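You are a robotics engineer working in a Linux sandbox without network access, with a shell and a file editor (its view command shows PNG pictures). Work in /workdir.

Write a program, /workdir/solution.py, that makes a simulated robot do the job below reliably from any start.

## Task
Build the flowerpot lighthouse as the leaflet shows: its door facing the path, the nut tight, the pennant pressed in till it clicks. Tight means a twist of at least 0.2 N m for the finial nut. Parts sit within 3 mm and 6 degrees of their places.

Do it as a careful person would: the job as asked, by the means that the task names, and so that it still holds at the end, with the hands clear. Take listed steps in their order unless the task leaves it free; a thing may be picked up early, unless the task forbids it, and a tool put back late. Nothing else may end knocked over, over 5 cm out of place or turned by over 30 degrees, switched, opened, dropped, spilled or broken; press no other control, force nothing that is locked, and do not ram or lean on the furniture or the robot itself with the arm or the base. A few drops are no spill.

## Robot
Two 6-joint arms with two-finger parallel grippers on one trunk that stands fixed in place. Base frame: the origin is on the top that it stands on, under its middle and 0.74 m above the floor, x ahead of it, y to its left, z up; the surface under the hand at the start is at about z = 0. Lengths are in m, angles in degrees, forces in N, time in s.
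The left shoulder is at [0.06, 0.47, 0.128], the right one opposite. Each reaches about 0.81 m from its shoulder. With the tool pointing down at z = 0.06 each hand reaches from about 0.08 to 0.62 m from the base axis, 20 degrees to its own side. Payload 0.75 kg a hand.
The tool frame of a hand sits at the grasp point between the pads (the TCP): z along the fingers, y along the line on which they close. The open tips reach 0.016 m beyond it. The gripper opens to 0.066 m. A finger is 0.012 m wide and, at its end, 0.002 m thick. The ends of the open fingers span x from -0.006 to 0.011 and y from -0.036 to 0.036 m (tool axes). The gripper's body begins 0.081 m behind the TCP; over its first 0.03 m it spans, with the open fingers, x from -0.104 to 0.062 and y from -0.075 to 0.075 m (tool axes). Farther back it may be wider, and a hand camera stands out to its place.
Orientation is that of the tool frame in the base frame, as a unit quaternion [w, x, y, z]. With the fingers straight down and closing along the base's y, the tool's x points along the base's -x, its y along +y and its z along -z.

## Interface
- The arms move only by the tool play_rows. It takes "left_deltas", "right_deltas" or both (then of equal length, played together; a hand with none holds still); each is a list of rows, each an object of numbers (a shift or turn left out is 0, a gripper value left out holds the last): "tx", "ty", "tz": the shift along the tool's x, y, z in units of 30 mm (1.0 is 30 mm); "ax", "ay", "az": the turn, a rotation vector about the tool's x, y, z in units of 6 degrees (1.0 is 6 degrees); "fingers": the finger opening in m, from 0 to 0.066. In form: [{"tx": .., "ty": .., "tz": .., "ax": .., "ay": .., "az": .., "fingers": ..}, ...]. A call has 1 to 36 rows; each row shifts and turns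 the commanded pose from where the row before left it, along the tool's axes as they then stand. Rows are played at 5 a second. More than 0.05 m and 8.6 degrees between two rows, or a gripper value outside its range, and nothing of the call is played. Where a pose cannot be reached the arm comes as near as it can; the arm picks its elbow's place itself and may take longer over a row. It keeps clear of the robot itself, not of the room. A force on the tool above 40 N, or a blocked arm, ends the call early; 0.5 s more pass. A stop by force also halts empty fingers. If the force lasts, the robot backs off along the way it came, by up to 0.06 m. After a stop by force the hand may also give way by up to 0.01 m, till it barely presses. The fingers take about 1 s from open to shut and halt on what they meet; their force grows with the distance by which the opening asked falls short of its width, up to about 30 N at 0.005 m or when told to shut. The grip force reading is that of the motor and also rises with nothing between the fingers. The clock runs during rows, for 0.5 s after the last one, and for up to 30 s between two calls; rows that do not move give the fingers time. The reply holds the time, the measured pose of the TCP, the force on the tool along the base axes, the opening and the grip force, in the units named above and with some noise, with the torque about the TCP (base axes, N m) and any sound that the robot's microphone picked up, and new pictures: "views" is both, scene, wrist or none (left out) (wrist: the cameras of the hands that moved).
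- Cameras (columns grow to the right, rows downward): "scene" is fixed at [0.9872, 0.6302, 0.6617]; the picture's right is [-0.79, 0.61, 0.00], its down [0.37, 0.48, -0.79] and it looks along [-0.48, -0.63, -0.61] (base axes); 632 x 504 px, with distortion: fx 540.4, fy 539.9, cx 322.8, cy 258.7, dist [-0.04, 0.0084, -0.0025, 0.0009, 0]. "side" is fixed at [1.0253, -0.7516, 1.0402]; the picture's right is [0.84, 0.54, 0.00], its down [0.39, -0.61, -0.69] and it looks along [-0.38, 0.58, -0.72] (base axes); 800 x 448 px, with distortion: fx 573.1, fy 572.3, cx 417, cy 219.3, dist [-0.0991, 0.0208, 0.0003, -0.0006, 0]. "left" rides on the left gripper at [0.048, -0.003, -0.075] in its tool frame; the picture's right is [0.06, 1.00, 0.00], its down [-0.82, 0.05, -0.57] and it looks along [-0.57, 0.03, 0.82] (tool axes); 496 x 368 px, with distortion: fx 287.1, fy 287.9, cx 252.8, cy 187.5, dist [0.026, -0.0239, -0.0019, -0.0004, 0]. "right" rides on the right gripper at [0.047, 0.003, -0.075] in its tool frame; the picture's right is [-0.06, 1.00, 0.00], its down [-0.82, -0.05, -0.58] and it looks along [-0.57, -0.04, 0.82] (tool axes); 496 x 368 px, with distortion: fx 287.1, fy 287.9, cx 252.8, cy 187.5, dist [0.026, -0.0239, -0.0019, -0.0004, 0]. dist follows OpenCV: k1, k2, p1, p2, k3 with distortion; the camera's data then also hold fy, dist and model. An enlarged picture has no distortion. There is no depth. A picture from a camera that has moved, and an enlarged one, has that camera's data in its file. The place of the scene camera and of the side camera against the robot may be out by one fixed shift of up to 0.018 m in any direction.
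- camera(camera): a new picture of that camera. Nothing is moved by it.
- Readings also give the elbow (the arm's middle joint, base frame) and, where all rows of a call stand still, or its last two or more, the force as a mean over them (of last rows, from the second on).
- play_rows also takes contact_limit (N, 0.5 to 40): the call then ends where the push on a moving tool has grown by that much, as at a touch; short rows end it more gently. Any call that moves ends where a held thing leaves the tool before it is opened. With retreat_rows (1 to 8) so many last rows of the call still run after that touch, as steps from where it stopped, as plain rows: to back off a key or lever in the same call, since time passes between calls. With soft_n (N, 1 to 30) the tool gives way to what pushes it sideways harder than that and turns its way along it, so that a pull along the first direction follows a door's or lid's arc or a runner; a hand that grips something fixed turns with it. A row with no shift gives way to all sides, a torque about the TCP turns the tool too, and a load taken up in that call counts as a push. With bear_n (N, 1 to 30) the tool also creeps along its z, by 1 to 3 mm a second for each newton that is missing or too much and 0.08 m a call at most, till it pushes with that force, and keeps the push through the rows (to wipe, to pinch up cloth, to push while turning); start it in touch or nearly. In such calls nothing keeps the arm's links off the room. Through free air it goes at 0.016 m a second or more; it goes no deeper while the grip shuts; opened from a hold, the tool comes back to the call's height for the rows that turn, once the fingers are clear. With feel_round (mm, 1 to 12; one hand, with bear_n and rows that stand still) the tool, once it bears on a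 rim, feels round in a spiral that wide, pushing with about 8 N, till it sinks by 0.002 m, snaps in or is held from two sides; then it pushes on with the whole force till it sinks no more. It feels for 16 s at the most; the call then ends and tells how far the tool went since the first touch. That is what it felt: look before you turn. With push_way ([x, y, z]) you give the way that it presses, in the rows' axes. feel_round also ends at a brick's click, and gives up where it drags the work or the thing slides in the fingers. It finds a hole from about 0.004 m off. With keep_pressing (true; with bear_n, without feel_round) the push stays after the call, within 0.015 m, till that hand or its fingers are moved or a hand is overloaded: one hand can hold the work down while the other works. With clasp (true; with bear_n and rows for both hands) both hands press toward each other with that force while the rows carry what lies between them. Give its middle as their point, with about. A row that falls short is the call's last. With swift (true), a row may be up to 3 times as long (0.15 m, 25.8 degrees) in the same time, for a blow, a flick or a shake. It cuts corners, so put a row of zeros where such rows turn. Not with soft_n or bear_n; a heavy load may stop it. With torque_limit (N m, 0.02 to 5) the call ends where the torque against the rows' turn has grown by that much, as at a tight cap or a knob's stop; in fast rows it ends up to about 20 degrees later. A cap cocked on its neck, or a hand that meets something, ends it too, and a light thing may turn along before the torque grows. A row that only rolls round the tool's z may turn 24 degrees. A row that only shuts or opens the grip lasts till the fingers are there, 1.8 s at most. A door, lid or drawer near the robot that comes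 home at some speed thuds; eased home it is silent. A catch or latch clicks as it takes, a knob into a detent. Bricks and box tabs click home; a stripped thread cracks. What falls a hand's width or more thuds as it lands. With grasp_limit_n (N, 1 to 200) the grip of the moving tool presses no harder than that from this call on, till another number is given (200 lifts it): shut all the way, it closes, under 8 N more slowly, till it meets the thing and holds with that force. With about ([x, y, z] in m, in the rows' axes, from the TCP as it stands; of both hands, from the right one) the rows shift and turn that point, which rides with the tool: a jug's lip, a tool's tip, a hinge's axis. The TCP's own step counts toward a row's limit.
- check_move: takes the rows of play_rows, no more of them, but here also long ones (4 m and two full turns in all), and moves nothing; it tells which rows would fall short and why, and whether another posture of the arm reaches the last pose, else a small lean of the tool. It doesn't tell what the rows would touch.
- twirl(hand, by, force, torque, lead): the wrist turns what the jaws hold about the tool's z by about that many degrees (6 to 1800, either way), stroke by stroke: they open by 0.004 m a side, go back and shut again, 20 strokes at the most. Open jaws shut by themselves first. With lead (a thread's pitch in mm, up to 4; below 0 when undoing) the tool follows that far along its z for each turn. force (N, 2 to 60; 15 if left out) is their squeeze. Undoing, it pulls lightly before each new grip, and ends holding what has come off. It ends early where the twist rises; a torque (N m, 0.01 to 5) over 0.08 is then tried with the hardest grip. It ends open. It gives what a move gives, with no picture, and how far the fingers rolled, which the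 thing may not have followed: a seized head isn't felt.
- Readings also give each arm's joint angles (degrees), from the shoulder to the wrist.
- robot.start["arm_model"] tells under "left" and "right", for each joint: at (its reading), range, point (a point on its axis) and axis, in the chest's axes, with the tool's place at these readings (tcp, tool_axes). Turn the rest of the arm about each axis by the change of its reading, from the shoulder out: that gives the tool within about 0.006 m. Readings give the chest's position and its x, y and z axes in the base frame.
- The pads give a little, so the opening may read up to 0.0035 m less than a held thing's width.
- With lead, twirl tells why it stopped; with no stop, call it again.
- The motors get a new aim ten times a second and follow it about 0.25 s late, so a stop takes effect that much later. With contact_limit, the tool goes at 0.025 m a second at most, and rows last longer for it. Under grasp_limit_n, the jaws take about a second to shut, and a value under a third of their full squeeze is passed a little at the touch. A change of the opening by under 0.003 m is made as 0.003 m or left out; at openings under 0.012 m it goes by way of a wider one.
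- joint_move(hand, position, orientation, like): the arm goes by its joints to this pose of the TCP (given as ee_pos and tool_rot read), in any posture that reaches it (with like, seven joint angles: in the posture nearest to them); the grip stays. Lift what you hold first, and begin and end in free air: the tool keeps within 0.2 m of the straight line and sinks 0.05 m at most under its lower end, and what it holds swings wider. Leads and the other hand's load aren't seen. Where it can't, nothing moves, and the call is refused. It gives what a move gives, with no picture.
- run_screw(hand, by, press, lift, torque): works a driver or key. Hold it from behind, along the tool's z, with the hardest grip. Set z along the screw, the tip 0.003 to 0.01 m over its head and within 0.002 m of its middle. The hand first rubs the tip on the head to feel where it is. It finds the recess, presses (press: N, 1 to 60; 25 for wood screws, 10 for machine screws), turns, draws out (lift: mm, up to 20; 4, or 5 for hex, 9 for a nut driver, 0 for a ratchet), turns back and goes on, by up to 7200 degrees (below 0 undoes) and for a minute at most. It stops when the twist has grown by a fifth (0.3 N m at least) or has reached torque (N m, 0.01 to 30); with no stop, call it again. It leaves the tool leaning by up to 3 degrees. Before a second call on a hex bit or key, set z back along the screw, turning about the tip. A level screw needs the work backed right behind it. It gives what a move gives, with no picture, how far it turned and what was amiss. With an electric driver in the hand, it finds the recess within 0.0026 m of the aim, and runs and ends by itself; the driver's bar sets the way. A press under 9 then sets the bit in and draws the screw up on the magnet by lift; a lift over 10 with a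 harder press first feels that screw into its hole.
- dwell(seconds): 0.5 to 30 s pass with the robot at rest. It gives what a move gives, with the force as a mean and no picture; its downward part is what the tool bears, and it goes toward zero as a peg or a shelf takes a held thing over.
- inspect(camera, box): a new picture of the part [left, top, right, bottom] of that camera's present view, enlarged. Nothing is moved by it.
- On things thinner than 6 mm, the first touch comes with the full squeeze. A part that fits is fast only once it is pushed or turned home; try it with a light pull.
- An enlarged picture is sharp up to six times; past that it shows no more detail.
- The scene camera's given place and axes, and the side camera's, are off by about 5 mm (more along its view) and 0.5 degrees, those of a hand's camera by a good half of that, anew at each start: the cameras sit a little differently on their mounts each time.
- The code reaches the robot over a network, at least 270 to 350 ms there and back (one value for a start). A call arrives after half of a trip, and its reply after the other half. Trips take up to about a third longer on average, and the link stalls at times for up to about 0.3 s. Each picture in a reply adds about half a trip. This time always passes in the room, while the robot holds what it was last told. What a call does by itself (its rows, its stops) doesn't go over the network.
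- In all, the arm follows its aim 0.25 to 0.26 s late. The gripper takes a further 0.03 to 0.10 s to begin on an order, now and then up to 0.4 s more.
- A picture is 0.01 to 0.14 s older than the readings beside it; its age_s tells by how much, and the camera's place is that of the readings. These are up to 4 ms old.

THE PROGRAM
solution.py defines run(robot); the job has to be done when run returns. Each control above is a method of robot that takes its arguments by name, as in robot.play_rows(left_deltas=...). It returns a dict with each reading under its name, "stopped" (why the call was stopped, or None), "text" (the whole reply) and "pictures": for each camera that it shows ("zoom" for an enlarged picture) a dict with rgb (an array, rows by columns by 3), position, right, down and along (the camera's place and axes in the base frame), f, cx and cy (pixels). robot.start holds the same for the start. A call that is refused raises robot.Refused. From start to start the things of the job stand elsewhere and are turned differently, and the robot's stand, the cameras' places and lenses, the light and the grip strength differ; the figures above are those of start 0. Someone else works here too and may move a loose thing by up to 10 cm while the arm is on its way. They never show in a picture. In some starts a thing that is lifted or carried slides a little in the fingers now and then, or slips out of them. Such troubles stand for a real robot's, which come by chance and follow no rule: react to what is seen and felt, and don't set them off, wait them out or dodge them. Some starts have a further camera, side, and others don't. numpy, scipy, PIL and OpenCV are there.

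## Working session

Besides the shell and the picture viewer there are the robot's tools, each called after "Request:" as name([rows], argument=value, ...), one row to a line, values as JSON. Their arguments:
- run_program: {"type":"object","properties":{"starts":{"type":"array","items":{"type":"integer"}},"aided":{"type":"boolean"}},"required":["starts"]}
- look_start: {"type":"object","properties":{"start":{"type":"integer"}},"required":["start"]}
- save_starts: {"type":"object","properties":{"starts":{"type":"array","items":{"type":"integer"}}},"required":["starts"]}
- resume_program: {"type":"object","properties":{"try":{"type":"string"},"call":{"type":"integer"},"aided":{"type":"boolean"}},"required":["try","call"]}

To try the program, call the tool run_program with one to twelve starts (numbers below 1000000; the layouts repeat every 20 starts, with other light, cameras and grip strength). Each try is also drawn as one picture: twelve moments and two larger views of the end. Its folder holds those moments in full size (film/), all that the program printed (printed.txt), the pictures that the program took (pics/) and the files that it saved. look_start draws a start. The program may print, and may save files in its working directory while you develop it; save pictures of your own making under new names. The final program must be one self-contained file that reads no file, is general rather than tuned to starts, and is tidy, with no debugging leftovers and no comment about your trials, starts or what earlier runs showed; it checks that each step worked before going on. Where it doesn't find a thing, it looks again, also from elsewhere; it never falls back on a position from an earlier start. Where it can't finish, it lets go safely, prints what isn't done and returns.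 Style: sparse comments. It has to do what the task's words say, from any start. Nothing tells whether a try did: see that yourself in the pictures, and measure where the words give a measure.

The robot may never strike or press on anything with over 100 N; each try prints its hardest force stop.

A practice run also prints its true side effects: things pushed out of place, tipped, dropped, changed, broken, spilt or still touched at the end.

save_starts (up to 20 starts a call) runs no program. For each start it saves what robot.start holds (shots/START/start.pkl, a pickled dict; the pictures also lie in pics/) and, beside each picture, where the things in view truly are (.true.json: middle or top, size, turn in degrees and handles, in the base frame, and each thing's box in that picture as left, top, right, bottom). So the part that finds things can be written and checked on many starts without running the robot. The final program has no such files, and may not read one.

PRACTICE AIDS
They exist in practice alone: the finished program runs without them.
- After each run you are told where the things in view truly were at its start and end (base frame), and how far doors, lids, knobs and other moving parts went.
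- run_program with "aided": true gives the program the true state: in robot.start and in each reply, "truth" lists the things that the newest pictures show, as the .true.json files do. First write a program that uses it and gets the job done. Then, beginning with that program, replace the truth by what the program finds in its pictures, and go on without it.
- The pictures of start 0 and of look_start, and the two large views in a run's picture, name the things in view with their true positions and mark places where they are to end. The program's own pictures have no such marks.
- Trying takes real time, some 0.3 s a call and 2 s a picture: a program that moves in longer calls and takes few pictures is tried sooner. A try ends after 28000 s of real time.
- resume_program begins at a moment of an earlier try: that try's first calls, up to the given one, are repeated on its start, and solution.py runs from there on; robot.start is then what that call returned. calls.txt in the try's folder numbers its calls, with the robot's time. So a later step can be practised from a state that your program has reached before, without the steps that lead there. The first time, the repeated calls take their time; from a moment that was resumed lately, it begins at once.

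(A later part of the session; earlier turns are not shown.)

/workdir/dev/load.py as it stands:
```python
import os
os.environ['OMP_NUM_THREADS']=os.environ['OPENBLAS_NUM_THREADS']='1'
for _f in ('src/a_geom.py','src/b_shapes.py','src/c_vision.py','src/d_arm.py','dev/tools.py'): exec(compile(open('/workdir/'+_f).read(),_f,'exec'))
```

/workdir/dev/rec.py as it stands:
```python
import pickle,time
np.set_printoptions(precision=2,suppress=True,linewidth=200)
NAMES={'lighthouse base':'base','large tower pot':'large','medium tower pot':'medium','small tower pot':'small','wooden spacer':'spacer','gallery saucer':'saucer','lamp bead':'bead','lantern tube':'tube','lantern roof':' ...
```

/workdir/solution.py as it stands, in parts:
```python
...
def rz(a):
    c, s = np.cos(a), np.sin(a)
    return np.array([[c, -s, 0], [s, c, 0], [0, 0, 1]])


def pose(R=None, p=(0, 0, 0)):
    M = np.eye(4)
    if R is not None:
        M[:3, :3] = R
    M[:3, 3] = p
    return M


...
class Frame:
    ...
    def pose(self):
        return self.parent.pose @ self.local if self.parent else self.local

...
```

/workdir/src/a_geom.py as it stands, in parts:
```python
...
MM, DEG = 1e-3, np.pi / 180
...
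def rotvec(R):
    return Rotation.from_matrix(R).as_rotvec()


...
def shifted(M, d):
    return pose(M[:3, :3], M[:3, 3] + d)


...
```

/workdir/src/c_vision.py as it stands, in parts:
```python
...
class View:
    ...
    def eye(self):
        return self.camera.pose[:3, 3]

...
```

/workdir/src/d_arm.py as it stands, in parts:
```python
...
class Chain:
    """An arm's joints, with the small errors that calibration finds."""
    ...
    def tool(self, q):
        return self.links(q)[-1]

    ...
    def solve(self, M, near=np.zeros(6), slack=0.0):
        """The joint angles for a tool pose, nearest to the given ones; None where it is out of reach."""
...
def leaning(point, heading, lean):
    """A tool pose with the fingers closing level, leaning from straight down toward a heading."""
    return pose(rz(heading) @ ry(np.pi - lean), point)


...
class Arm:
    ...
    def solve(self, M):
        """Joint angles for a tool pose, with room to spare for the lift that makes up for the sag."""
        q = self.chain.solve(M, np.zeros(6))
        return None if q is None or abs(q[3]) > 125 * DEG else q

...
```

View /tmp/m.png

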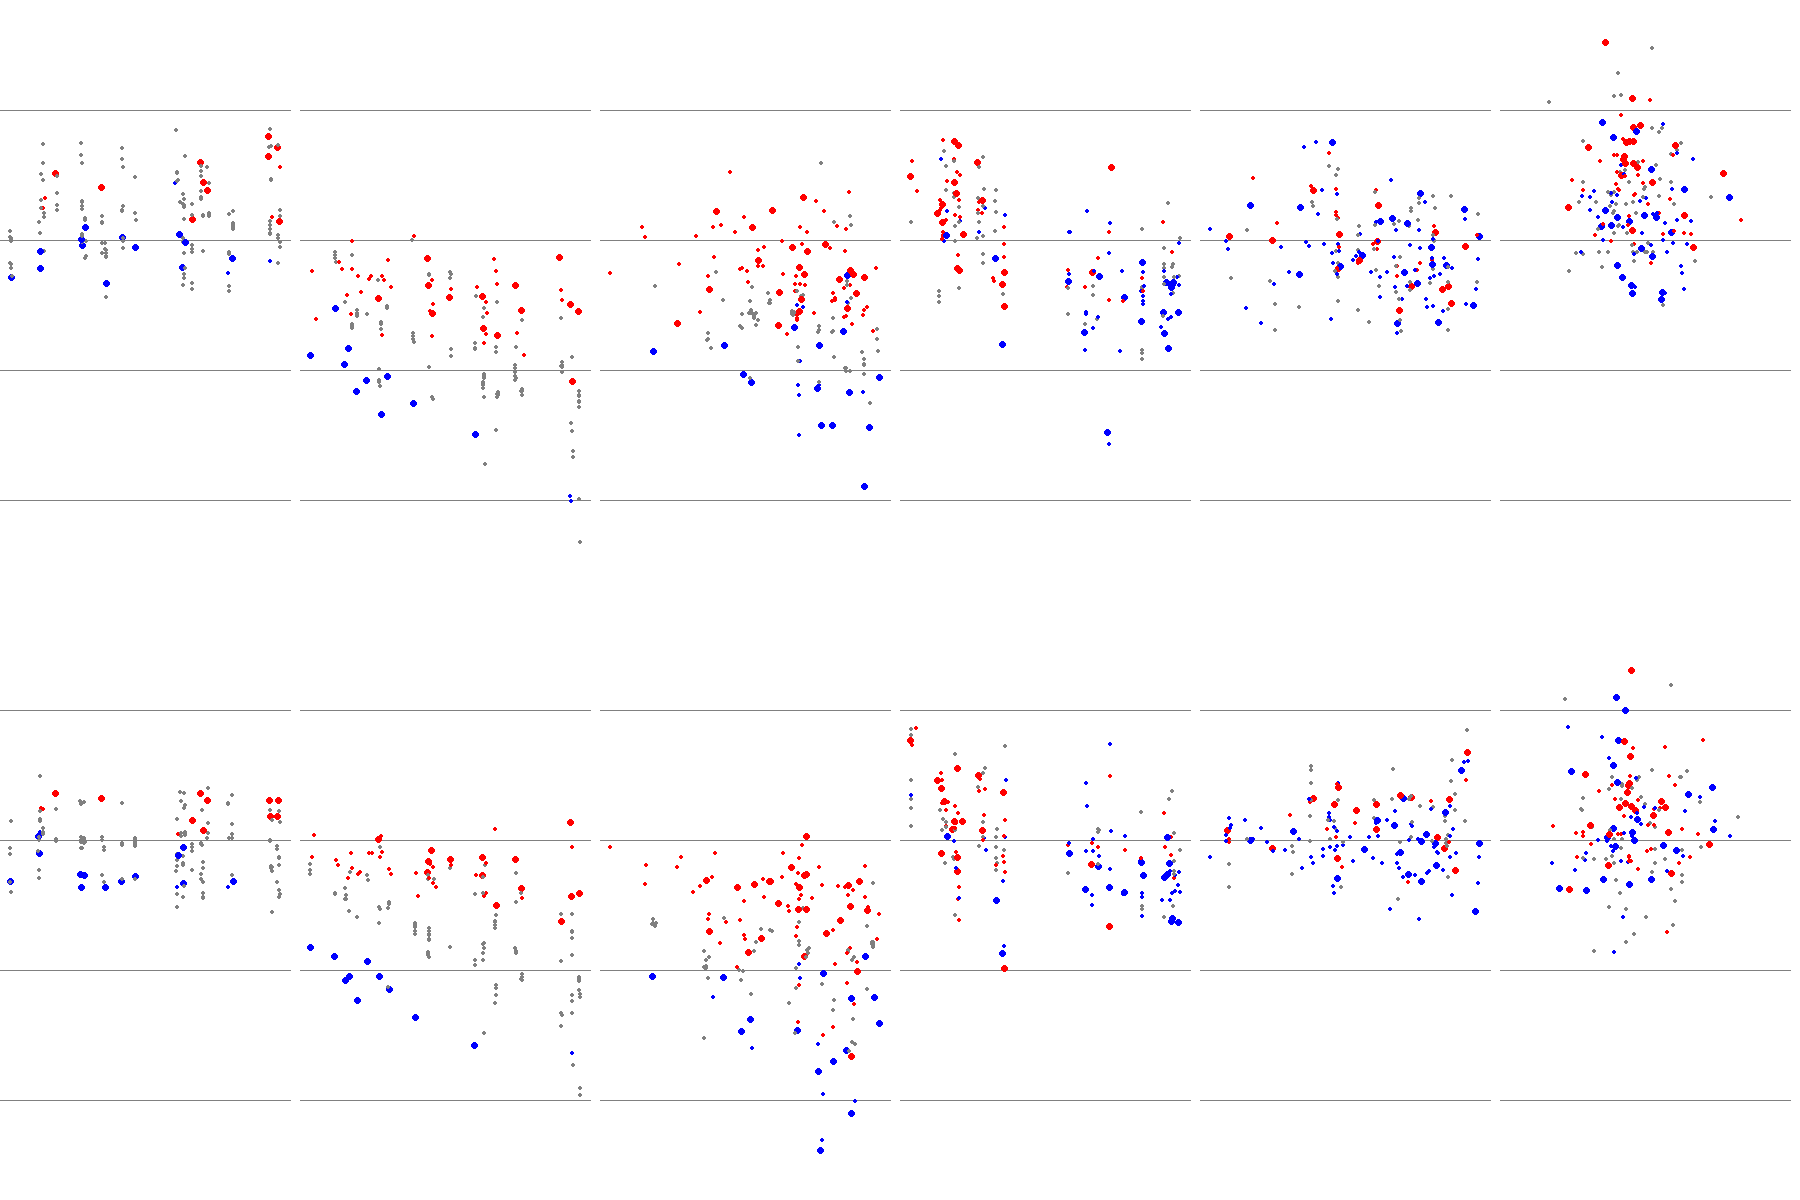

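```bash
cd /workdir; cat src/a_geom.py src/b_shapes.py src/c_vision.py src/d_arm.py dev/rec.py > solution.py; cat >> solution.py <<'E'
def run(robot):
    h='right'; ch=Chain(1); out=[]
    def rd(r): return np.array(r[h+'_joint angles'])[[0,1,3,4,5,6]]*DEG
    def row(A,B):
        t=A[:3,:3].T@(B[:3,3]-A[:3,3])/0.03; a=rotvec(A[:3,:3].T@B[:3,:3])/DEG/6
        return dict(zip('tx ty tz ax ay az'.split(),map(float,np.r_[t,a])))
    p=[0.66,-0.47,0.3]; C=leaning(p,0*DEG,45*DEG); qc=ch.solve(C); x,y,z,w=Rotation.from_matrix(C[:3,:3]).as_quat()
    r=robot.joint_move(hand=h,position=p,orientation=[w,x,y,z],like=np.insert(qc/DEG,2,0).tolist())
    def log(tag,r): out.append((tag,r['clock'],ch.solve(C,qc),rd(r),np.array(r[h+'_ee_pos']),r[h+'_moment'],C.copy(),r[h+'_ft_force']))
    def go(Ms,tag,n=5):
        nonlocal C
        rows=[]
        for M in Ms: rows.append(row(C,M)); C=M
        log(tag,robot.play_rows(right_deltas=rows+[{}]*n))
    go([C],'zero')
    for j,d,n in((4,.06,26),(5,.12,18),(0,.04,22),(3,.1,18)):
        for k in range(n): go([ch.tool(ch.solve(C,qc)+np.eye(6)[j]*d*DEG)],'j%d'%j)
    for k in range(16): go([shifted(C,[0,0,-.4*MM])],'z',12)
    pickle.dump(out,open('id.pkl','wb'))
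E
```

```text
(no output)
```

Request:
run_program(starts=[3])

```text
start 3: the program ran to its end; ended at 229 s after 102 calls; force stops 0; side effects: none; picture: runs/012_start3/film.png
truly, at the start (base frame, m): lighthouse base middle [0.543, -0.099, 0.116], turned -62.0 degrees; large tower pot middle [0.425, -0.315, 0.04], turned 90.0 degrees; medium tower pot middle [0.538, -0.282, 0.036], turned -1.0 degrees; small tower pot middle [0.543, -0.497, 0.031], turned 104.0 degrees; wooden spacer middle [0.618, -0.513, 0.009], turned 2.0 degrees; wooden spacer middle [0.6, -0.31, 0.028], turned -152.0 degrees; gallery saucer middle [0.341, 0.191, 0.012], turned -76.0 degrees; lamp bead middle [0.401, 0.096, 0.02], turned 67.0 degrees; lantern tube middle [0.606, 0.301, 0.022], turned -2.0 degrees; lantern roof middle [0.425, 0.179, 0.019], turned -55.0 degrees; toy hut middle [0.675, 0.109, 0.016], turned -173.0 degrees; toy tree middle [0.46, 0.072, 0.04], turned 166.0 degrees; finial nut middle [0.629, 0.205, 0.022], turned -160.0 degrees; blue pennant middle [0.537, 0.307, 0.005], turned 43.0 degrees; leaflet middle [0.186, -0.093, 0.133], turned 96.0 degrees; leaflet middle [0.121, 0.83, 0.133], turned 90.0 degrees
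truly, at the end (base frame, m): lighthouse base middle [0.491, -0.11, 0.116], turned -63.0 degrees; large tower pot middle [0.425, -0.315, 0.04], turned 90.0 degrees; medium tower pot middle [0.538, -0.282, 0.036], turned -1.0 degrees; small tower pot middle [0.543, -0.497, 0.031], turned 104.0 degrees; wooden spacer middle [0.618, -0.513, 0.009], turned 2.0 degrees; wooden spacer middle [0.6, -0.31, 0.028], turned -152.0 degrees; gallery saucer middle [0.341, 0.191, 0.012], turned -76.0 degrees; lamp bead middle [0.401, 0.096, 0.02], turned 67.0 degrees; lantern tube middle [0.606, 0.301, 0.022], turned -2.0 degrees; lantern roof middle [0.425, 0.179, 0.019], turned -55.0 degrees; toy hut middle [0.675, 0.109, 0.016], turned -173.0 degrees; toy tree middle [0.46, 0.072, 0.04], turned 166.0 degrees; finial nut middle [0.629, 0.205, 0.022], turned -160.0 degrees; blue pennant middle [0.537, 0.307, 0.005], turned 43.0 degrees; leaflet middle [0.121, 0.83, 0.133], turned 90.0 degrees; tea towel middle [0.317, 0.454, 0.018], its own corners [[0.324, 0.44, 0.001], [0.37, 0.546, 0.005], [0.362, 0.539, 0.014], [0.209, 0.378, 0.001]], 30% lying open
```

```bash
cd /workdir; cat > /tmp/a.py <<'E'
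exec(open('/workdir/dev/load.py').read())
out=pickle.load(open(sorted(glob.glob('runs/*_start3/id.pkl'))[-1],'rb'))
last=None
for tag,t,qc,q,p,w,C,f in out:
    if tag!=last: q0,p0,c0=q,p,qc; print(q/DEG)
    last=tag
    print(tag,'%.2f'%(np.abs(qc-c0).max()/DEG),' '.join('%.1f'%x for x in (q-q0)/DEG),'p',' '.join('%.1f'%x for x in (p-p0)*1000),f,w if tag in('j5','z') else '')
E
python3 /tmp/a.py
```

```text
[-0.1 21.5 59.4  0.2 55.8  0. ]
zero 0.00 0.0 0.0 0.0 0.0 0.0 0.0 p 0.0 0.0 0.0 [-3.8, -0.1, -1.7] 
[-0.1 21.6 59.4  0.2 55.7  0. ]
j4 0.00 0.0 0.0 0.0 0.0 0.0 0.0 p 0.0 0.0 0.0 [-3.0, -0.1, -1.1] 
j4 0.06 0.0 0.0 0.0 0.0 0.0 0.0 p 0.2 0.0 0.0 [-1.6, -0.3, -0.5] 
j4 0.12 0.0 0.2 -0.4 -0.4 0.4 0.0 p -0.1 -0.7 -0.1 [-4.4, 0.6, -1.7] 
j4 0.18 0.0 0.2 -0.5 -0.4 0.4 0.0 p 0.1 -0.6 -0.1 [-1.6, 0.1, 0.3] 
j4 0.24 0.0 0.2 -0.4 -0.4 0.4 0.0 p 0.2 -0.6 -0.4 [1.7, -0.1, 1.8] 
j4 0.30 0.0 0.2 -0.4 -0.5 0.4 0.0 p 0.2 -0.6 -0.6 [0.1, 0.7, 0.8] 
j4 0.37 0.0 0.3 -0.4 -0.5 0.3 0.0 p 0.2 -0.8 -0.8 [-0.2, 0.3, 0.2] 
j4 0.43 0.0 0.3 -0.3 -0.5 0.3 0.1 p 0.3 -0.7 -1.1 [1.9, 0.0, 1.4] 
j4 0.49 0.1 0.3 -0.3 -0.5 0.2 0.1 p 0.3 -0.4 -1.3 [2.3, -0.2, 1.2] 
j4 0.55 0.1 0.3 -0.5 -0.5 1.0 0.1 p -1.1 -0.2 -1.6 [-2.3, -0.3, -1.0] 
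j4 0.61 0.1 0.3 -0.5 -0.5 1.0 0.1 p -1.0 -0.1 -1.5 [-3.2, -0.4, -0.9] 
j4 0.67 0.1 0.3 -0.6 -0.5 1.0 0.1 p -0.9 -0.1 -1.4 [-2.7, 0.0, -0.6] 
j4 0.73 0.1 0.3 -0.6 -0.5 1.0 0.1 p -0.8 0.0 -1.4 [-1.9, -0.2, -0.3] 
j4 0.79 0.1 0.4 -0.6 -0.5 1.0 0.1 p -0.7 0.1 -1.5 [-1.6, 0.8, -0.2] 
j4 0.85 0.1 0.4 -0.6 -0.5 1.0 0.1 p -0.6 0.1 -1.5 [-1.8, -0.6, -0.2] 
j4 0.91 0.1 0.4 -0.6 -0.5 1.0 0.1 p -0.5 0.2 -1.9 [-0.8, -0.1, -0.1] 
j4 0.97 0.1 0.4 -0.6 -0.5 0.9 0.1 p -0.5 0.3 -2.0 [0.2, 0.4, 2.4] 
j4 1.03 0.1 0.4 -0.6 -0.5 0.9 0.1 p -0.5 0.3 -2.3 [1.5, -0.1, 0.7] 
j4 1.10 0.1 0.4 -0.6 -0.5 1.4 0.1 p -1.7 0.2 -3.1 [-2.2, -0.9, -1.0] 
j4 1.16 0.1 0.4 -0.7 -0.5 1.5 0.1 p -1.6 0.2 -3.0 [-2.9, 0.8, -0.8] 
j4 1.22 0.1 0.4 -0.7 -0.5 1.5 0.1 p -1.6 0.3 -3.0 [-0.9, 0.1, -0.1] 
j4 1.28 0.1 0.5 -0.7 -0.5 1.5 0.1 p -1.5 0.3 -3.0 [-1.1, 0.4, 0.8] 
j4 1.34 0.1 0.5 -0.7 -0.5 1.5 0.1 p -1.5 0.4 -3.1 [-1.0, -0.4, -1.2] 
j4 1.40 0.1 0.5 -0.5 -0.5 1.3 0.1 p -1.3 0.4 -4.2 [1.8, -1.5, 1.0] 
j4 1.46 0.1 0.5 -0.5 -0.5 1.3 0.1 p -1.4 0.4 -4.5 [1.6, -0.1, 1.7] 
j4 1.52 0.1 0.5 -0.4 -0.5 1.3 0.1 p -1.4 0.4 -4.7 [1.2, 0.0, 1.2] 
[ 0.  22.1 59.  -0.1 57.   0.1]
j5 0.00 0.0 0.0 0.0 0.0 0.0 0.0 p 0.0 0.0 0.0 [-1.5, 1.0, -1.3] [-0.04, -0.02, -0.02]
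j5 0.12 0.0 0.0 0.0 0.0 0.0 0.0 p -0.1 0.0 -0.1 [0.4, -0.4, -0.1] [-0.01, -0.01, -0.01]
j5 0.24 0.0 0.0 0.0 0.0 0.0 0.0 p -0.1 0.0 -0.3 [0.7, -0.8, 0.9] [-0.03, -0.04, -0.01]
j5 0.36 0.0 0.0 0.0 0.0 0.0 0.0 p -0.1 0.0 -0.4 [0.8, 0.5, 0.7] [-0.01, -0.01, -0.02]
j5 0.48 0.0 0.0 0.0 -0.1 0.1 0.5 p -0.5 -0.6 -0.5 [-1.1, 0.0, -1.0] [0.03, -0.05, 0.02]
j5 0.60 0.0 0.0 0.0 0.1 0.2 0.5 p -1.0 0.0 -0.8 [-0.9, 0.2, -0.7] [-0.02, -0.08, -0.03]
j5 0.72 0.0 0.0 0.0 0.1 0.2 0.5 p -1.0 0.0 -0.8 [-1.0, -0.2, -0.3] [0.0, -0.07, -0.01]
j5 0.84 0.0 0.0 0.0 0.1 0.3 0.5 p -1.2 0.0 -0.8 [-3.5, 0.6, -1.0] [0.01, -0.07, 0.0]
j5 0.96 0.0 0.0 -0.1 0.1 0.3 0.5 p -1.1 0.0 -0.6 [-2.7, -0.6, -1.1] [-0.03, -0.07, -0.03]
j5 1.08 0.0 0.0 -0.3 0.0 0.7 1.0 p -1.5 0.0 -0.4 [-3.5, -0.2, -1.4] [0.0, -0.01, 0.01]
j5 1.20 0.0 0.0 -0.3 0.0 0.7 1.0 p -1.5 -0.1 -0.2 [-3.0, 0.2, -2.0] [-0.01, -0.07, 0.06]
j5 1.32 0.0 0.0 -0.4 0.0 0.7 1.0 p -1.4 -0.1 0.0 [-1.6, 0.1, -0.6] [-0.03, -0.06, 0.01]
j5 1.44 0.0 0.1 -0.4 0.0 0.7 1.0 p -1.3 -0.1 0.1 [-1.6, -0.6, -1.3] [0.0, -0.07, 0.06]
j5 1.56 0.0 0.1 -0.4 0.0 0.3 1.5 p -0.1 -0.3 1.1 [1.4, 0.4, 2.3] [-0.05, 0.05, 0.01]
j5 1.68 0.0 0.1 -0.4 0.1 0.3 1.5 p -0.2 -0.2 0.9 [0.9, 0.5, 0.0] [-0.01, -0.01, 0.01]
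j5 1.80 0.0 0.1 -0.3 0.1 0.3 1.5 p -0.2 -0.3 0.8 [-0.2, 0.0, -0.2] [-0.02, 0.02, 0.03]
j5 1.92 0.0 0.1 -0.3 0.1 0.3 1.5 p -0.2 -0.3 0.7 [-0.4, 0.1, 0.5] [-0.04, -0.04, -0.01]
j5 2.04 0.0 0.1 -0.3 0.0 0.3 2.0 p -0.2 -0.6 0.6 [0.3, -0.7, 0.5] [0.0, -0.02, 0.01]
[ 0.  22.2 58.7 -0.1 57.3  2.1]
j0 0.00 0.0 0.0 0.0 0.0 0.0 0.0 p 0.0 0.0 0.0 [1.0, -0.5, 0.4] 
j0 0.04 0.0 0.0 0.0 0.0 0.0 0.0 p -0.1 0.1 -0.1 [0.7, -0.3, 0.0] 
j0 0.08 0.0 0.0 0.0 -0.2 0.0 0.2 p -0.2 -0.1 -0.2 [0.2, 0.1, -0.7] 
j0 0.12 0.0 0.0 0.0 -0.2 0.0 0.2 p -0.2 0.0 -0.2 [-1.2, -0.2, 0.5] 
j0 0.16 0.1 0.0 0.0 -0.2 0.1 0.2 p -0.2 0.1 -0.2 [-0.9, -0.5, -0.2] 
j0 0.20 0.1 0.0 0.0 0.3 0.2 -0.1 p -0.5 1.5 -0.7 [-1.8, 0.3, -0.8] 
j0 0.24 0.1 0.0 0.0 0.3 0.2 -0.1 p -0.4 1.5 -0.6 [-1.1, -0.2, -0.5] 
j0 0.28 0.1 0.0 -0.1 0.3 0.2 -0.1 p -0.4 1.6 -0.6 [0.0, -0.5, 0.1] 
j0 0.32 0.1 0.0 -0.1 0.3 0.3 -0.1 p -0.5 1.7 -0.6 [-3.2, 0.0, -1.3] 
j0 0.36 0.1 0.0 -0.1 0.3 0.3 -0.1 p -0.4 1.8 -0.4 [-2.5, -0.2, -0.4] 
j0 0.40 0.1 0.0 -0.2 0.3 0.3 -0.1 p -0.2 2.3 0.0 [-0.7, 0.1, -0.8] 
j0 0.44 0.2 0.0 -0.2 0.3 0.3 -0.1 p -0.2 2.4 0.0 [-0.6, -0.3, 0.1] 
j0 0.48 0.2 0.0 -0.2 0.2 0.3 -0.1 p -0.4 3.0 -0.2 [1.1, -0.6, 0.4] 
j0 0.52 0.3 0.0 -0.2 0.2 0.3 0.0 p -0.5 3.6 -0.2 [-0.9, 0.6, -1.5] 
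j0 0.56 0.3 0.1 -0.2 0.2 0.3 0.0 p -0.4 3.7 -0.1 [-1.1, -0.5, -0.9] 
j0 0.60 0.3 0.1 -0.2 0.2 0.2 -0.1 p -0.1 3.9 0.1 [0.8, -0.7, 0.6] 
j0 0.64 0.3 0.1 -0.2 0.2 0.2 -0.1 p -0.1 4.1 -0.1 [0.1, 0.7, 0.1] 
j0 0.68 0.4 0.1 -0.2 0.2 0.2 -0.1 p 0.0 4.2 -0.1 [1.6, -0.5, 0.7] 
j0 0.72 0.5 0.1 -0.1 0.2 0.1 -0.1 p -0.1 5.6 -0.3 [1.5, -0.4, 0.9] 
j0 0.76 0.6 0.1 -0.1 0.2 0.1 -0.1 p -0.1 5.8 -0.4 [0.9, 0.0, 0.2] 
j0 0.80 0.6 0.1 -0.1 0.2 0.1 -0.1 p -0.2 6.0 -0.6 [0.7, 0.1, 0.6] 
j0 0.84 0.6 0.0 0.0 0.1 0.1 -0.1 p -0.1 6.5 -0.6 [2.3, -0.8, 1.3] 
[ 0.6 22.2 58.7  0.  57.4  2. ]
j3 0.00 0.0 0.0 0.0 0.0 0.0 0.0 p 0.0 0.0 0.0 [1.5, -0.5, 0.3] 
j3 0.10 0.1 0.0 0.0 -0.1 0.0 0.0 p 0.1 0.8 -0.2 [-0.2, -0.6, -0.2] 
j3 0.20 0.1 0.0 0.0 -0.1 0.0 0.0 p 0.2 0.9 -0.2 [0.0, -0.5, 0.1] 
j3 0.30 0.1 0.0 0.0 0.2 0.0 0.0 p 0.3 1.8 -0.2 [-2.0, -0.2, -0.8] 
j3 0.40 0.1 0.1 0.0 0.2 0.0 0.1 p 0.3 1.9 -0.1 [-1.4, 0.2, -0.7] 
j3 0.50 0.2 0.1 -0.1 0.2 0.0 0.1 p 0.3 2.1 0.1 [-3.1, -0.6, -1.6] 
j3 0.60 0.2 0.1 -0.1 0.2 0.0 0.1 p 0.3 2.2 0.1 [-0.3, -0.2, 0.6] 
j3 0.70 0.2 0.1 -0.1 0.2 0.0 0.2 p 0.3 2.3 0.0 [1.4, -0.1, 0.2] 
j3 0.80 0.2 0.1 0.0 0.9 0.1 -0.1 p -0.2 4.7 -0.6 [-0.9, -0.4, -0.6] 
j3 0.90 0.2 0.1 0.0 0.9 0.2 -0.1 p -0.2 4.7 -0.4 [-0.8, -0.3, -0.7] 
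j3 1.00 0.2 0.1 -0.1 0.9 0.2 -0.1 p -0.2 4.8 -0.3 [-0.7, -0.5, 0.7] 
j3 1.10 0.2 0.1 -0.1 1.3 0.1 -0.1 p -0.1 5.6 -0.1 [0.6, 0.5, 0.5] 
j3 1.20 0.2 0.1 0.0 1.3 0.0 -0.1 p -0.1 5.6 -0.1 [0.5, 0.3, -0.2] 
j3 1.30 0.2 0.1 0.0 1.3 0.0 -0.1 p -0.1 5.6 -0.2 [1.8, 0.1, 0.4] 
j3 1.40 0.2 0.0 0.0 1.3 0.0 0.0 p -0.2 5.6 -0.3 [3.0, -0.8, 0.6] 
j3 1.50 0.2 0.0 0.0 1.3 0.0 0.0 p -0.2 5.7 -0.3 [0.3, 0.1, 0.5] 
j3 1.60 0.2 0.0 0.1 1.6 -0.2 0.0 p 0.4 6.9 0.4 [2.7, 0.2, 0.9] 
j3 1.70 0.2 0.0 0.1 1.6 -0.2 0.0 p 0.3 6.9 0.2 [1.8, 1.0, 1.2] 
[ 0.8 22.2 58.8  1.6 57.1  2. ]
z 0.00 0.0 0.0 0.0 0.0 0.0 0.0 p 0.0 0.0 0.0 [1.5, -0.6, 0.4] [0.0, 0.09, 0.01]
z 0.11 0.0 0.0 0.3 0.0 -0.2 0.0 p 0.2 0.0 -1.5 [1.6, 1.2, 1.6] [0.02, 0.03, 0.01]
z 0.21 0.0 0.0 0.4 0.0 -0.2 0.0 p 0.1 0.1 -1.6 [0.9, 0.2, 0.8] [-0.05, 0.06, -0.03]
z 0.32 0.0 0.0 0.4 0.0 -0.2 0.0 p 0.1 0.2 -1.8 [1.0, -0.1, 0.8] [-0.04, 0.07, 0.0]
z 0.42 0.1 0.0 0.4 0.0 -0.3 0.0 p 0.1 0.3 -1.7 [0.4, -0.1, -0.5] [-0.01, 0.01, 0.01]
z 0.53 0.1 -0.1 0.5 0.0 -0.4 0.1 p 0.4 0.3 -1.9 [1.4, -0.2, 1.5] [-0.04, 0.03, 0.03]
z 0.64 0.1 -0.1 0.6 0.0 -0.5 0.1 p 0.3 0.3 -2.2 [2.8, -0.2, 2.2] [-0.01, 0.07, -0.01]
z 0.74 0.1 -0.1 0.7 0.0 -0.5 0.1 p 0.3 0.3 -2.5 [1.6, -1.1, 1.6] [-0.01, 0.02, 0.0]
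z 0.84 0.1 -0.1 0.9 0.0 -0.8 0.1 p 0.4 0.7 -3.7 [2.2, 0.2, 1.5] [-0.04, 0.06, 0.0]
z 0.95 0.1 -0.1 1.0 0.1 -0.8 0.1 p 0.4 0.7 -4.0 [2.0, -0.9, 1.3] [-0.02, 0.08, 0.04]
z 1.05 0.1 -0.1 1.0 0.1 -0.9 0.1 p 0.2 0.8 -4.1 [1.9, 1.1, 1.0] [-0.01, 0.05, 0.01]
z 1.16 0.1 -0.1 1.1 0.1 -0.9 0.1 p 0.2 0.8 -4.4 [2.3, 0.7, 0.7] [0.0, 0.03, 0.01]
z 1.26 0.1 -0.2 1.4 0.1 -1.2 0.1 p 0.4 0.6 -5.9 [2.1, 0.0, 0.9] [0.01, 0.03, 0.02]
z 1.36 0.1 -0.2 1.5 0.1 -1.2 0.1 p 0.3 0.7 -6.2 [1.2, -0.1, 0.3] [-0.01, 0.07, 0.0]
z 1.47 0.1 -0.2 1.5 0.1 -1.2 0.1 p 0.2 0.7 -6.4 [1.1, 0.1, 1.5] [-0.03, 0.01, 0.0]
z 1.57 0.1 -0.2 1.7 0.1 -1.4 0.1 p 0.3 0.7 -7.1 [2.3, -0.3, 1.3] [0.0, 0.06, 0.0]
```

```bash
cd /workdir; python3 - <<'E'
s=open('solution.py').read()
s=s[:s.index("    go([C],'zero')")]+'''    go([C],'zero')
    for amp in(1.3,3):
      def wig(M): return [M@pose(rz(-amp*DEG)),M]
      for j,d,n in((4,.06,14),(3,.1,12)):
        for k in range(n): go(wig(ch.tool(ch.solve(C,qc)+np.eye(6)[j]*d*DEG)),'j%d'%j,2)
      for k in range(14): go(wig(shifted(C,[0,0,-1*MM])),'zz',2)
    pickle.dump(out,open('id.pkl','wb'))
'''
open('solution.py','w').write(s)
E
```

```text
(no output)
```

Request:
run_program(starts=[3])

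```text
start 3: the program ran to its end; ended at 135 s after 82 calls; force stops 0; side effects: none; picture: runs/013_start3/film.png
truly, at the start (base frame, m): lighthouse base middle [0.543, -0.099, 0.116], turned -62.0 degrees; large tower pot middle [0.425, -0.315, 0.04], turned 90.0 degrees; medium tower pot middle [0.538, -0.282, 0.036], turned -1.0 degrees; small tower pot middle [0.543, -0.497, 0.031], turned 104.0 degrees; wooden spacer middle [0.618, -0.513, 0.009], turned 2.0 degrees; wooden spacer middle [0.6, -0.31, 0.028], turned -152.0 degrees; gallery saucer middle [0.341, 0.191, 0.012], turned -76.0 degrees; lamp bead middle [0.401, 0.096, 0.02], turned 67.0 degrees; lantern tube middle [0.606, 0.301, 0.022], turned -2.0 degrees; lantern roof middle [0.425, 0.179, 0.019], turned -55.0 degrees; toy hut middle [0.675, 0.109, 0.016], turned -173.0 degrees; toy tree middle [0.46, 0.072, 0.04], turned 166.0 degrees; finial nut middle [0.629, 0.205, 0.022], turned -160.0 degrees; blue pennant middle [0.537, 0.307, 0.005], turned 43.0 degrees; leaflet middle [0.186, -0.093, 0.133], turned 96.0 degrees; leaflet middle [0.121, 0.83, 0.133], turned 90.0 degrees
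truly, at the end (base frame, m): lighthouse base middle [0.543, -0.099, 0.116], turned -62.0 degrees; large tower pot middle [0.425, -0.315, 0.04], turned 90.0 degrees; medium tower pot middle [0.538, -0.282, 0.036], turned -1.0 degrees; small tower pot middle [0.543, -0.497, 0.031], turned 104.0 degrees; wooden spacer middle [0.618, -0.513, 0.009], turned 2.0 degrees; wooden spacer middle [0.6, -0.31, 0.028], turned -152.0 degrees; gallery saucer middle [0.341, 0.191, 0.012], turned -76.0 degrees; lamp bead middle [0.401, 0.096, 0.02], turned 67.0 degrees; lantern tube middle [0.606, 0.301, 0.022], turned -2.0 degrees; lantern roof middle [0.425, 0.179, 0.019], turned -55.0 degrees; toy hut middle [0.675, 0.109, 0.016], turned -173.0 degrees; toy tree middle [0.46, 0.072, 0.04], turned 166.0 degrees; finial nut middle [0.629, 0.205, 0.022], turned -160.0 degrees; blue pennant middle [0.537, 0.307, 0.005], turned 43.0 degrees; leaflet middle [0.121, 0.83, 0.133], turned 90.0 degrees; ware board middle [0.5, -0.37, 0.005], turned 90.0 degrees
```

```bash
cd /workdir; python3 /tmp/a.py
```

```text
[-0.2 21.7 59.1  0.1 55.9  0. ]
zero 0.00 0.0 0.0 0.0 0.0 0.0 0.0 p 0.0 0.0 0.0 [-2.5, 0.5, -0.4] 
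[-0.2 21.9 58.9 -0.1 56.1 -0.2]
j4 0.00 0.0 0.0 0.0 0.0 0.0 0.0 p 0.0 0.0 0.0 [-2.0, -0.3, -0.4] 
j4 0.06 0.0 0.0 0.0 0.2 -0.1 -0.3 p 0.4 0.5 0.3 [-1.9, 0.3, -0.9] 
j4 0.12 0.0 0.0 -0.1 0.2 0.2 -0.3 p -0.4 0.5 -0.4 [-3.5, -0.1, -1.3] 
j4 0.18 0.1 0.0 -0.1 0.0 0.2 -0.3 p -0.2 0.2 -0.3 [-1.4, -0.4, 0.5] 
j4 0.24 0.1 0.0 -0.1 0.1 0.3 -0.2 p -0.3 0.5 -0.4 [-2.1, 0.2, -1.1] 
j4 0.30 0.1 0.1 -0.1 0.0 0.2 0.2 p -0.2 0.2 -0.3 [-2.4, -0.5, -0.6] 
j4 0.37 0.1 0.1 -0.1 0.0 0.1 0.0 p 0.2 0.4 -0.1 [-0.3, -0.3, 0.2] 
j4 0.43 0.1 0.1 -0.1 0.1 0.2 -0.1 p -0.2 0.5 -0.6 [0.9, -0.6, 1.4] 
j4 0.49 0.1 0.1 -0.1 0.1 0.3 -0.2 p -0.4 0.7 -0.9 [-0.3, 0.0, 0.0] 
j4 0.55 0.1 0.1 -0.1 0.2 0.3 -0.2 p -0.5 1.0 -1.1 [-2.0, 1.0, -0.7] 
j4 0.61 0.1 0.1 -0.1 0.3 0.5 -0.4 p -0.9 1.6 -1.6 [0.3, -0.1, 0.4] 
j4 0.67 0.1 0.1 -0.1 -0.1 0.5 0.2 p -0.8 0.5 -1.3 [-1.6, -0.1, -0.5] 
j4 0.73 0.1 0.1 -0.1 -0.1 0.6 -0.1 p -0.9 0.6 -1.4 [-2.7, 0.0, -1.5] 
j4 0.79 0.1 0.1 -0.1 0.0 0.7 -0.1 p -1.3 0.8 -1.7 [-2.0, 0.0, -1.0] 
[-0.1 22.  58.7  0.  56.8 -0.5]
j3 0.00 0.0 0.0 0.0 0.0 0.0 0.0 p 0.0 0.0 0.0 [-3.6, 0.5, -0.8] 
j3 0.10 0.0 0.1 0.0 0.1 0.2 0.0 p -0.2 0.4 -0.1 [-3.7, -0.2, -1.2] 
j3 0.20 0.0 0.1 0.0 0.1 -0.3 0.4 p 1.1 0.4 1.0 [0.4, 0.1, 1.0] 
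j3 0.30 0.0 0.1 0.0 0.2 -0.2 0.1 p 0.9 0.7 0.6 [1.1, -0.6, 0.9] 
j3 0.40 0.0 0.1 0.0 0.3 -0.1 0.0 p 0.7 1.0 0.5 [0.0, -0.1, 0.2] 
j3 0.50 0.0 0.1 0.0 0.3 -0.2 0.0 p 0.9 1.2 0.6 [-1.4, -0.4, 0.4] 
j3 0.60 0.0 0.1 0.0 0.4 0.0 0.5 p 0.3 1.2 -0.2 [-2.6, -1.3, -1.0] 
j3 0.70 0.0 0.1 0.1 0.4 -0.2 0.3 p 0.7 1.4 -0.2 [-0.6, -0.4, -0.1] 
j3 0.80 0.1 0.1 0.1 0.7 0.0 0.1 p 0.6 2.4 -0.5 [-1.1, 0.6, -0.6] 
j3 0.90 0.1 0.1 0.1 0.7 0.1 0.1 p 0.3 2.5 -0.7 [-1.6, -0.2, -1.0] 
j3 1.00 0.1 0.1 0.0 1.0 -0.2 0.1 p 0.8 3.3 -0.5 [0.5, 0.8, 0.6] 
j3 1.10 0.1 0.1 0.1 1.0 -0.2 0.4 p 0.8 3.2 -0.8 [-0.2, -1.1, -0.5] 
[ 0.  22.1 59.   1.  56.3 -0.2]
zz 0.00 0.0 0.0 0.0 0.0 0.0 0.0 p 0.0 0.0 0.0 [0.8, -0.5, 0.4] 
zz 0.26 0.0 0.0 0.2 0.0 0.1 0.2 p -0.5 0.1 -1.6 [-0.5, -0.3, 0.2] 
zz 0.53 0.0 0.0 0.4 -0.4 -0.1 0.5 p -0.5 -1.0 -2.9 [-1.7, -0.1, -1.0] 
zz 0.79 0.0 0.0 0.8 0.0 -0.8 0.4 p 0.4 0.0 -4.5 [3.2, -0.9, 1.5] 
zz 1.05 0.0 0.0 0.8 0.0 -0.2 0.0 p -0.8 0.1 -5.7 [-3.2, 0.2, -1.7] 
zz 1.30 0.0 0.0 0.8 0.0 -0.4 0.2 p -0.3 0.2 -5.2 [0.2, -0.5, 0.4] 
zz 1.56 0.0 0.0 0.9 0.0 -0.8 0.0 p 0.3 0.3 -5.1 [0.3, 0.5, 2.4] 
zz 1.81 0.0 0.0 1.4 -0.1 -1.0 0.2 p 0.1 -0.1 -8.0 [-0.3, -0.9, -0.1] 
zz 2.06 0.0 0.0 1.4 -0.1 -1.2 0.0 p 0.5 -0.1 -7.5 [-0.5, -0.6, 0.6] 
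zz 2.31 0.0 0.0 1.8 0.0 -1.4 -0.1 p 0.3 0.5 -10.0 [1.3, 0.9, 0.5] 
zz 2.56 0.0 0.0 1.9 0.0 -1.5 0.1 p 0.2 0.6 -10.3 [1.3, -0.1, 0.9] 
zz 2.81 0.0 0.0 2.4 -0.3 -1.8 0.4 p 0.1 -0.5 -13.7 [1.3, -1.3, 0.9] 
zz 3.05 0.0 0.0 2.6 -0.1 -2.1 0.2 p 0.6 0.3 -13.9 [3.3, -0.5, 1.3] 
zz 3.29 0.0 -0.1 3.0 0.4 -2.5 -0.1 p 0.6 1.5 -15.7 [3.0, 0.8, 0.8] 
[ 0.  22.  62.1  1.  53.9 -0.1]
j4 0.00 0.0 0.0 0.0 0.0 0.0 0.0 p 0.0 0.0 0.0 [1.1, -0.2, 0.2] 
j4 0.06 0.0 0.0 0.2 0.3 -0.3 -0.2 p 0.4 0.6 -0.4 [2.3, -0.1, 0.8] 
j4 0.12 0.0 0.0 0.2 0.1 0.2 -0.3 p -1.1 0.1 -1.5 [0.1, -0.5, -1.0] 
j4 0.18 0.0 0.0 0.4 -0.2 -0.3 0.1 p -0.1 -0.4 -1.8 [3.5, -0.5, 1.3] 
j4 0.24 0.0 0.0 0.4 -0.1 0.0 0.2 p -1.0 -0.1 -2.3 [1.7, 0.5, -0.3] 
j4 0.30 0.0 -0.1 0.2 -0.1 0.4 0.0 p -1.4 -0.2 -1.3 [-1.1, -0.4, -1.3] 
j4 0.36 0.0 -0.1 0.2 0.4 0.2 -0.4 p -1.1 1.1 -1.1 [0.9, 0.2, -0.7] 
j4 0.43 0.0 -0.1 0.2 0.1 0.3 -0.1 p -1.3 0.2 -1.1 [-1.4, -0.2, -0.3] 
j4 0.49 0.0 -0.1 0.2 0.1 0.3 -0.1 p -1.2 0.5 -0.8 [2.9, 0.0, 1.1] 
j4 0.55 0.0 -0.1 0.2 0.1 0.4 -0.3 p -1.6 0.3 -0.9 [0.3, -0.1, 0.0] 
j4 0.61 0.0 -0.1 0.3 0.0 0.3 0.2 p -1.3 0.1 -1.0 [3.4, -0.2, 0.6] 
j4 0.67 0.0 -0.1 0.3 -0.1 0.8 0.0 p -2.9 -0.2 -1.8 [-1.5, -0.3, -0.8] 
j4 0.73 0.0 -0.1 0.2 0.0 0.7 0.0 p -2.7 0.3 -1.4 [1.3, -0.4, 0.1] 
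j4 0.79 0.0 -0.2 0.3 -0.1 0.5 0.0 p -2.0 -0.2 -0.9 [1.5, 0.2, 1.4] 
[ 0.1 21.8 62.4  0.9 54.3 -0.1]
j3 0.00 0.0 0.0 0.0 0.0 0.0 0.0 p 0.0 0.0 0.0 [1.8, -0.1, 1.3] 
j3 0.10 0.0 0.0 0.0 0.5 0.3 0.0 p -1.2 1.4 -0.9 [-0.6, -0.4, -0.8] 
j3 0.20 0.0 0.0 0.0 0.4 0.2 -0.1 p -0.9 1.2 -0.5 [0.0, -0.1, -1.2] 
j3 0.30 0.0 0.0 -0.1 0.3 0.4 0.1 p -1.4 1.1 -0.8 [-2.0, -0.4, -1.0] 
j3 0.40 0.0 0.0 -0.1 0.5 0.3 0.3 p -0.8 1.7 0.2 [2.1, -0.7, 2.0] 
j3 0.50 0.0 0.0 -0.1 0.8 0.3 -0.2 p -0.8 2.4 0.1 [-1.3, 0.0, -0.4] 
j3 0.60 0.0 0.0 -0.1 0.8 0.3 0.0 p -0.9 2.3 0.0 [0.4, 0.5, 0.0] 
j3 0.70 0.0 0.0 -0.1 1.0 0.2 -0.3 p -0.6 2.9 0.4 [1.2, 0.1, 1.8] 
j3 0.80 0.0 0.0 -0.1 1.3 0.2 -0.3 p -0.6 3.9 0.4 [1.1, 0.7, 1.3] 
j3 0.90 0.0 0.0 -0.1 1.0 0.5 0.1 p -1.5 2.9 -0.2 [0.5, 0.3, -0.5] 
j3 1.00 0.0 0.0 -0.1 1.2 0.4 0.0 p -1.1 3.7 -0.2 [0.3, 0.2, 1.2] 
j3 1.10 0.0 0.0 -0.1 1.4 0.1 -0.3 p -0.3 4.1 0.8 [2.3, 0.4, 1.4] 
[ 0.1 21.8 62.4  2.  54.3  0.2]
zz 0.00 0.0 0.0 0.0 0.0 0.0 0.0 p 0.0 0.0 0.0 [2.6, 0.9, 1.3] 
zz 0.24 0.0 0.0 0.1 0.2 0.0 -0.6 p 0.0 0.5 -0.1 [0.9, 0.0, 0.9] 
zz 0.48 0.0 0.0 0.4 0.2 -0.2 -0.2 p 0.0 0.8 -2.0 [1.3, 0.6, -0.4] 
zz 0.71 0.0 -0.1 0.8 0.2 -0.6 -0.3 p 0.1 0.6 -4.2 [0.8, -0.2, 0.4] 
zz 0.95 0.0 -0.1 0.8 0.3 -0.6 -0.4 p 0.0 0.7 -4.2 [0.2, 0.2, 0.0] 
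zz 1.18 0.0 -0.1 1.2 0.2 -1.1 -0.6 p 0.3 0.6 -6.2 [0.8, -0.7, 0.6] 
zz 1.41 0.0 -0.1 1.5 0.3 -1.4 -0.7 p 0.6 0.7 -7.2 [2.6, -0.2, 0.6] 
zz 1.65 0.0 -0.1 1.6 0.3 -1.2 -0.4 p -0.2 1.0 -8.5 [1.5, -0.6, 0.0] 
zz 1.87 0.0 -0.1 2.0 0.3 -1.5 -0.1 p 0.0 0.7 -9.9 [2.3, 0.6, 0.6] 
zz 2.10 0.0 -0.1 2.1 0.3 -1.5 -0.3 p -0.3 1.0 -10.5 [1.1, 0.6, -0.2] 
zz 2.33 0.0 -0.2 2.6 0.3 -2.1 -0.6 p -0.2 0.8 -12.8 [3.1, 0.2, 1.3] 
zz 2.55 0.0 -0.2 2.6 0.4 -2.0 -0.5 p -0.5 0.9 -13.0 [0.0, 0.2, -0.3] 
zz 2.78 0.0 -0.2 2.9 0.2 -2.5 -0.4 p 0.1 0.6 -13.8 [1.8, -0.3, 0.6] 
zz 3.00 0.0 -0.2 3.0 0.2 -2.6 -0.5 p 0.1 0.6 -14.7 [2.1, -0.5, 0.3] 
```

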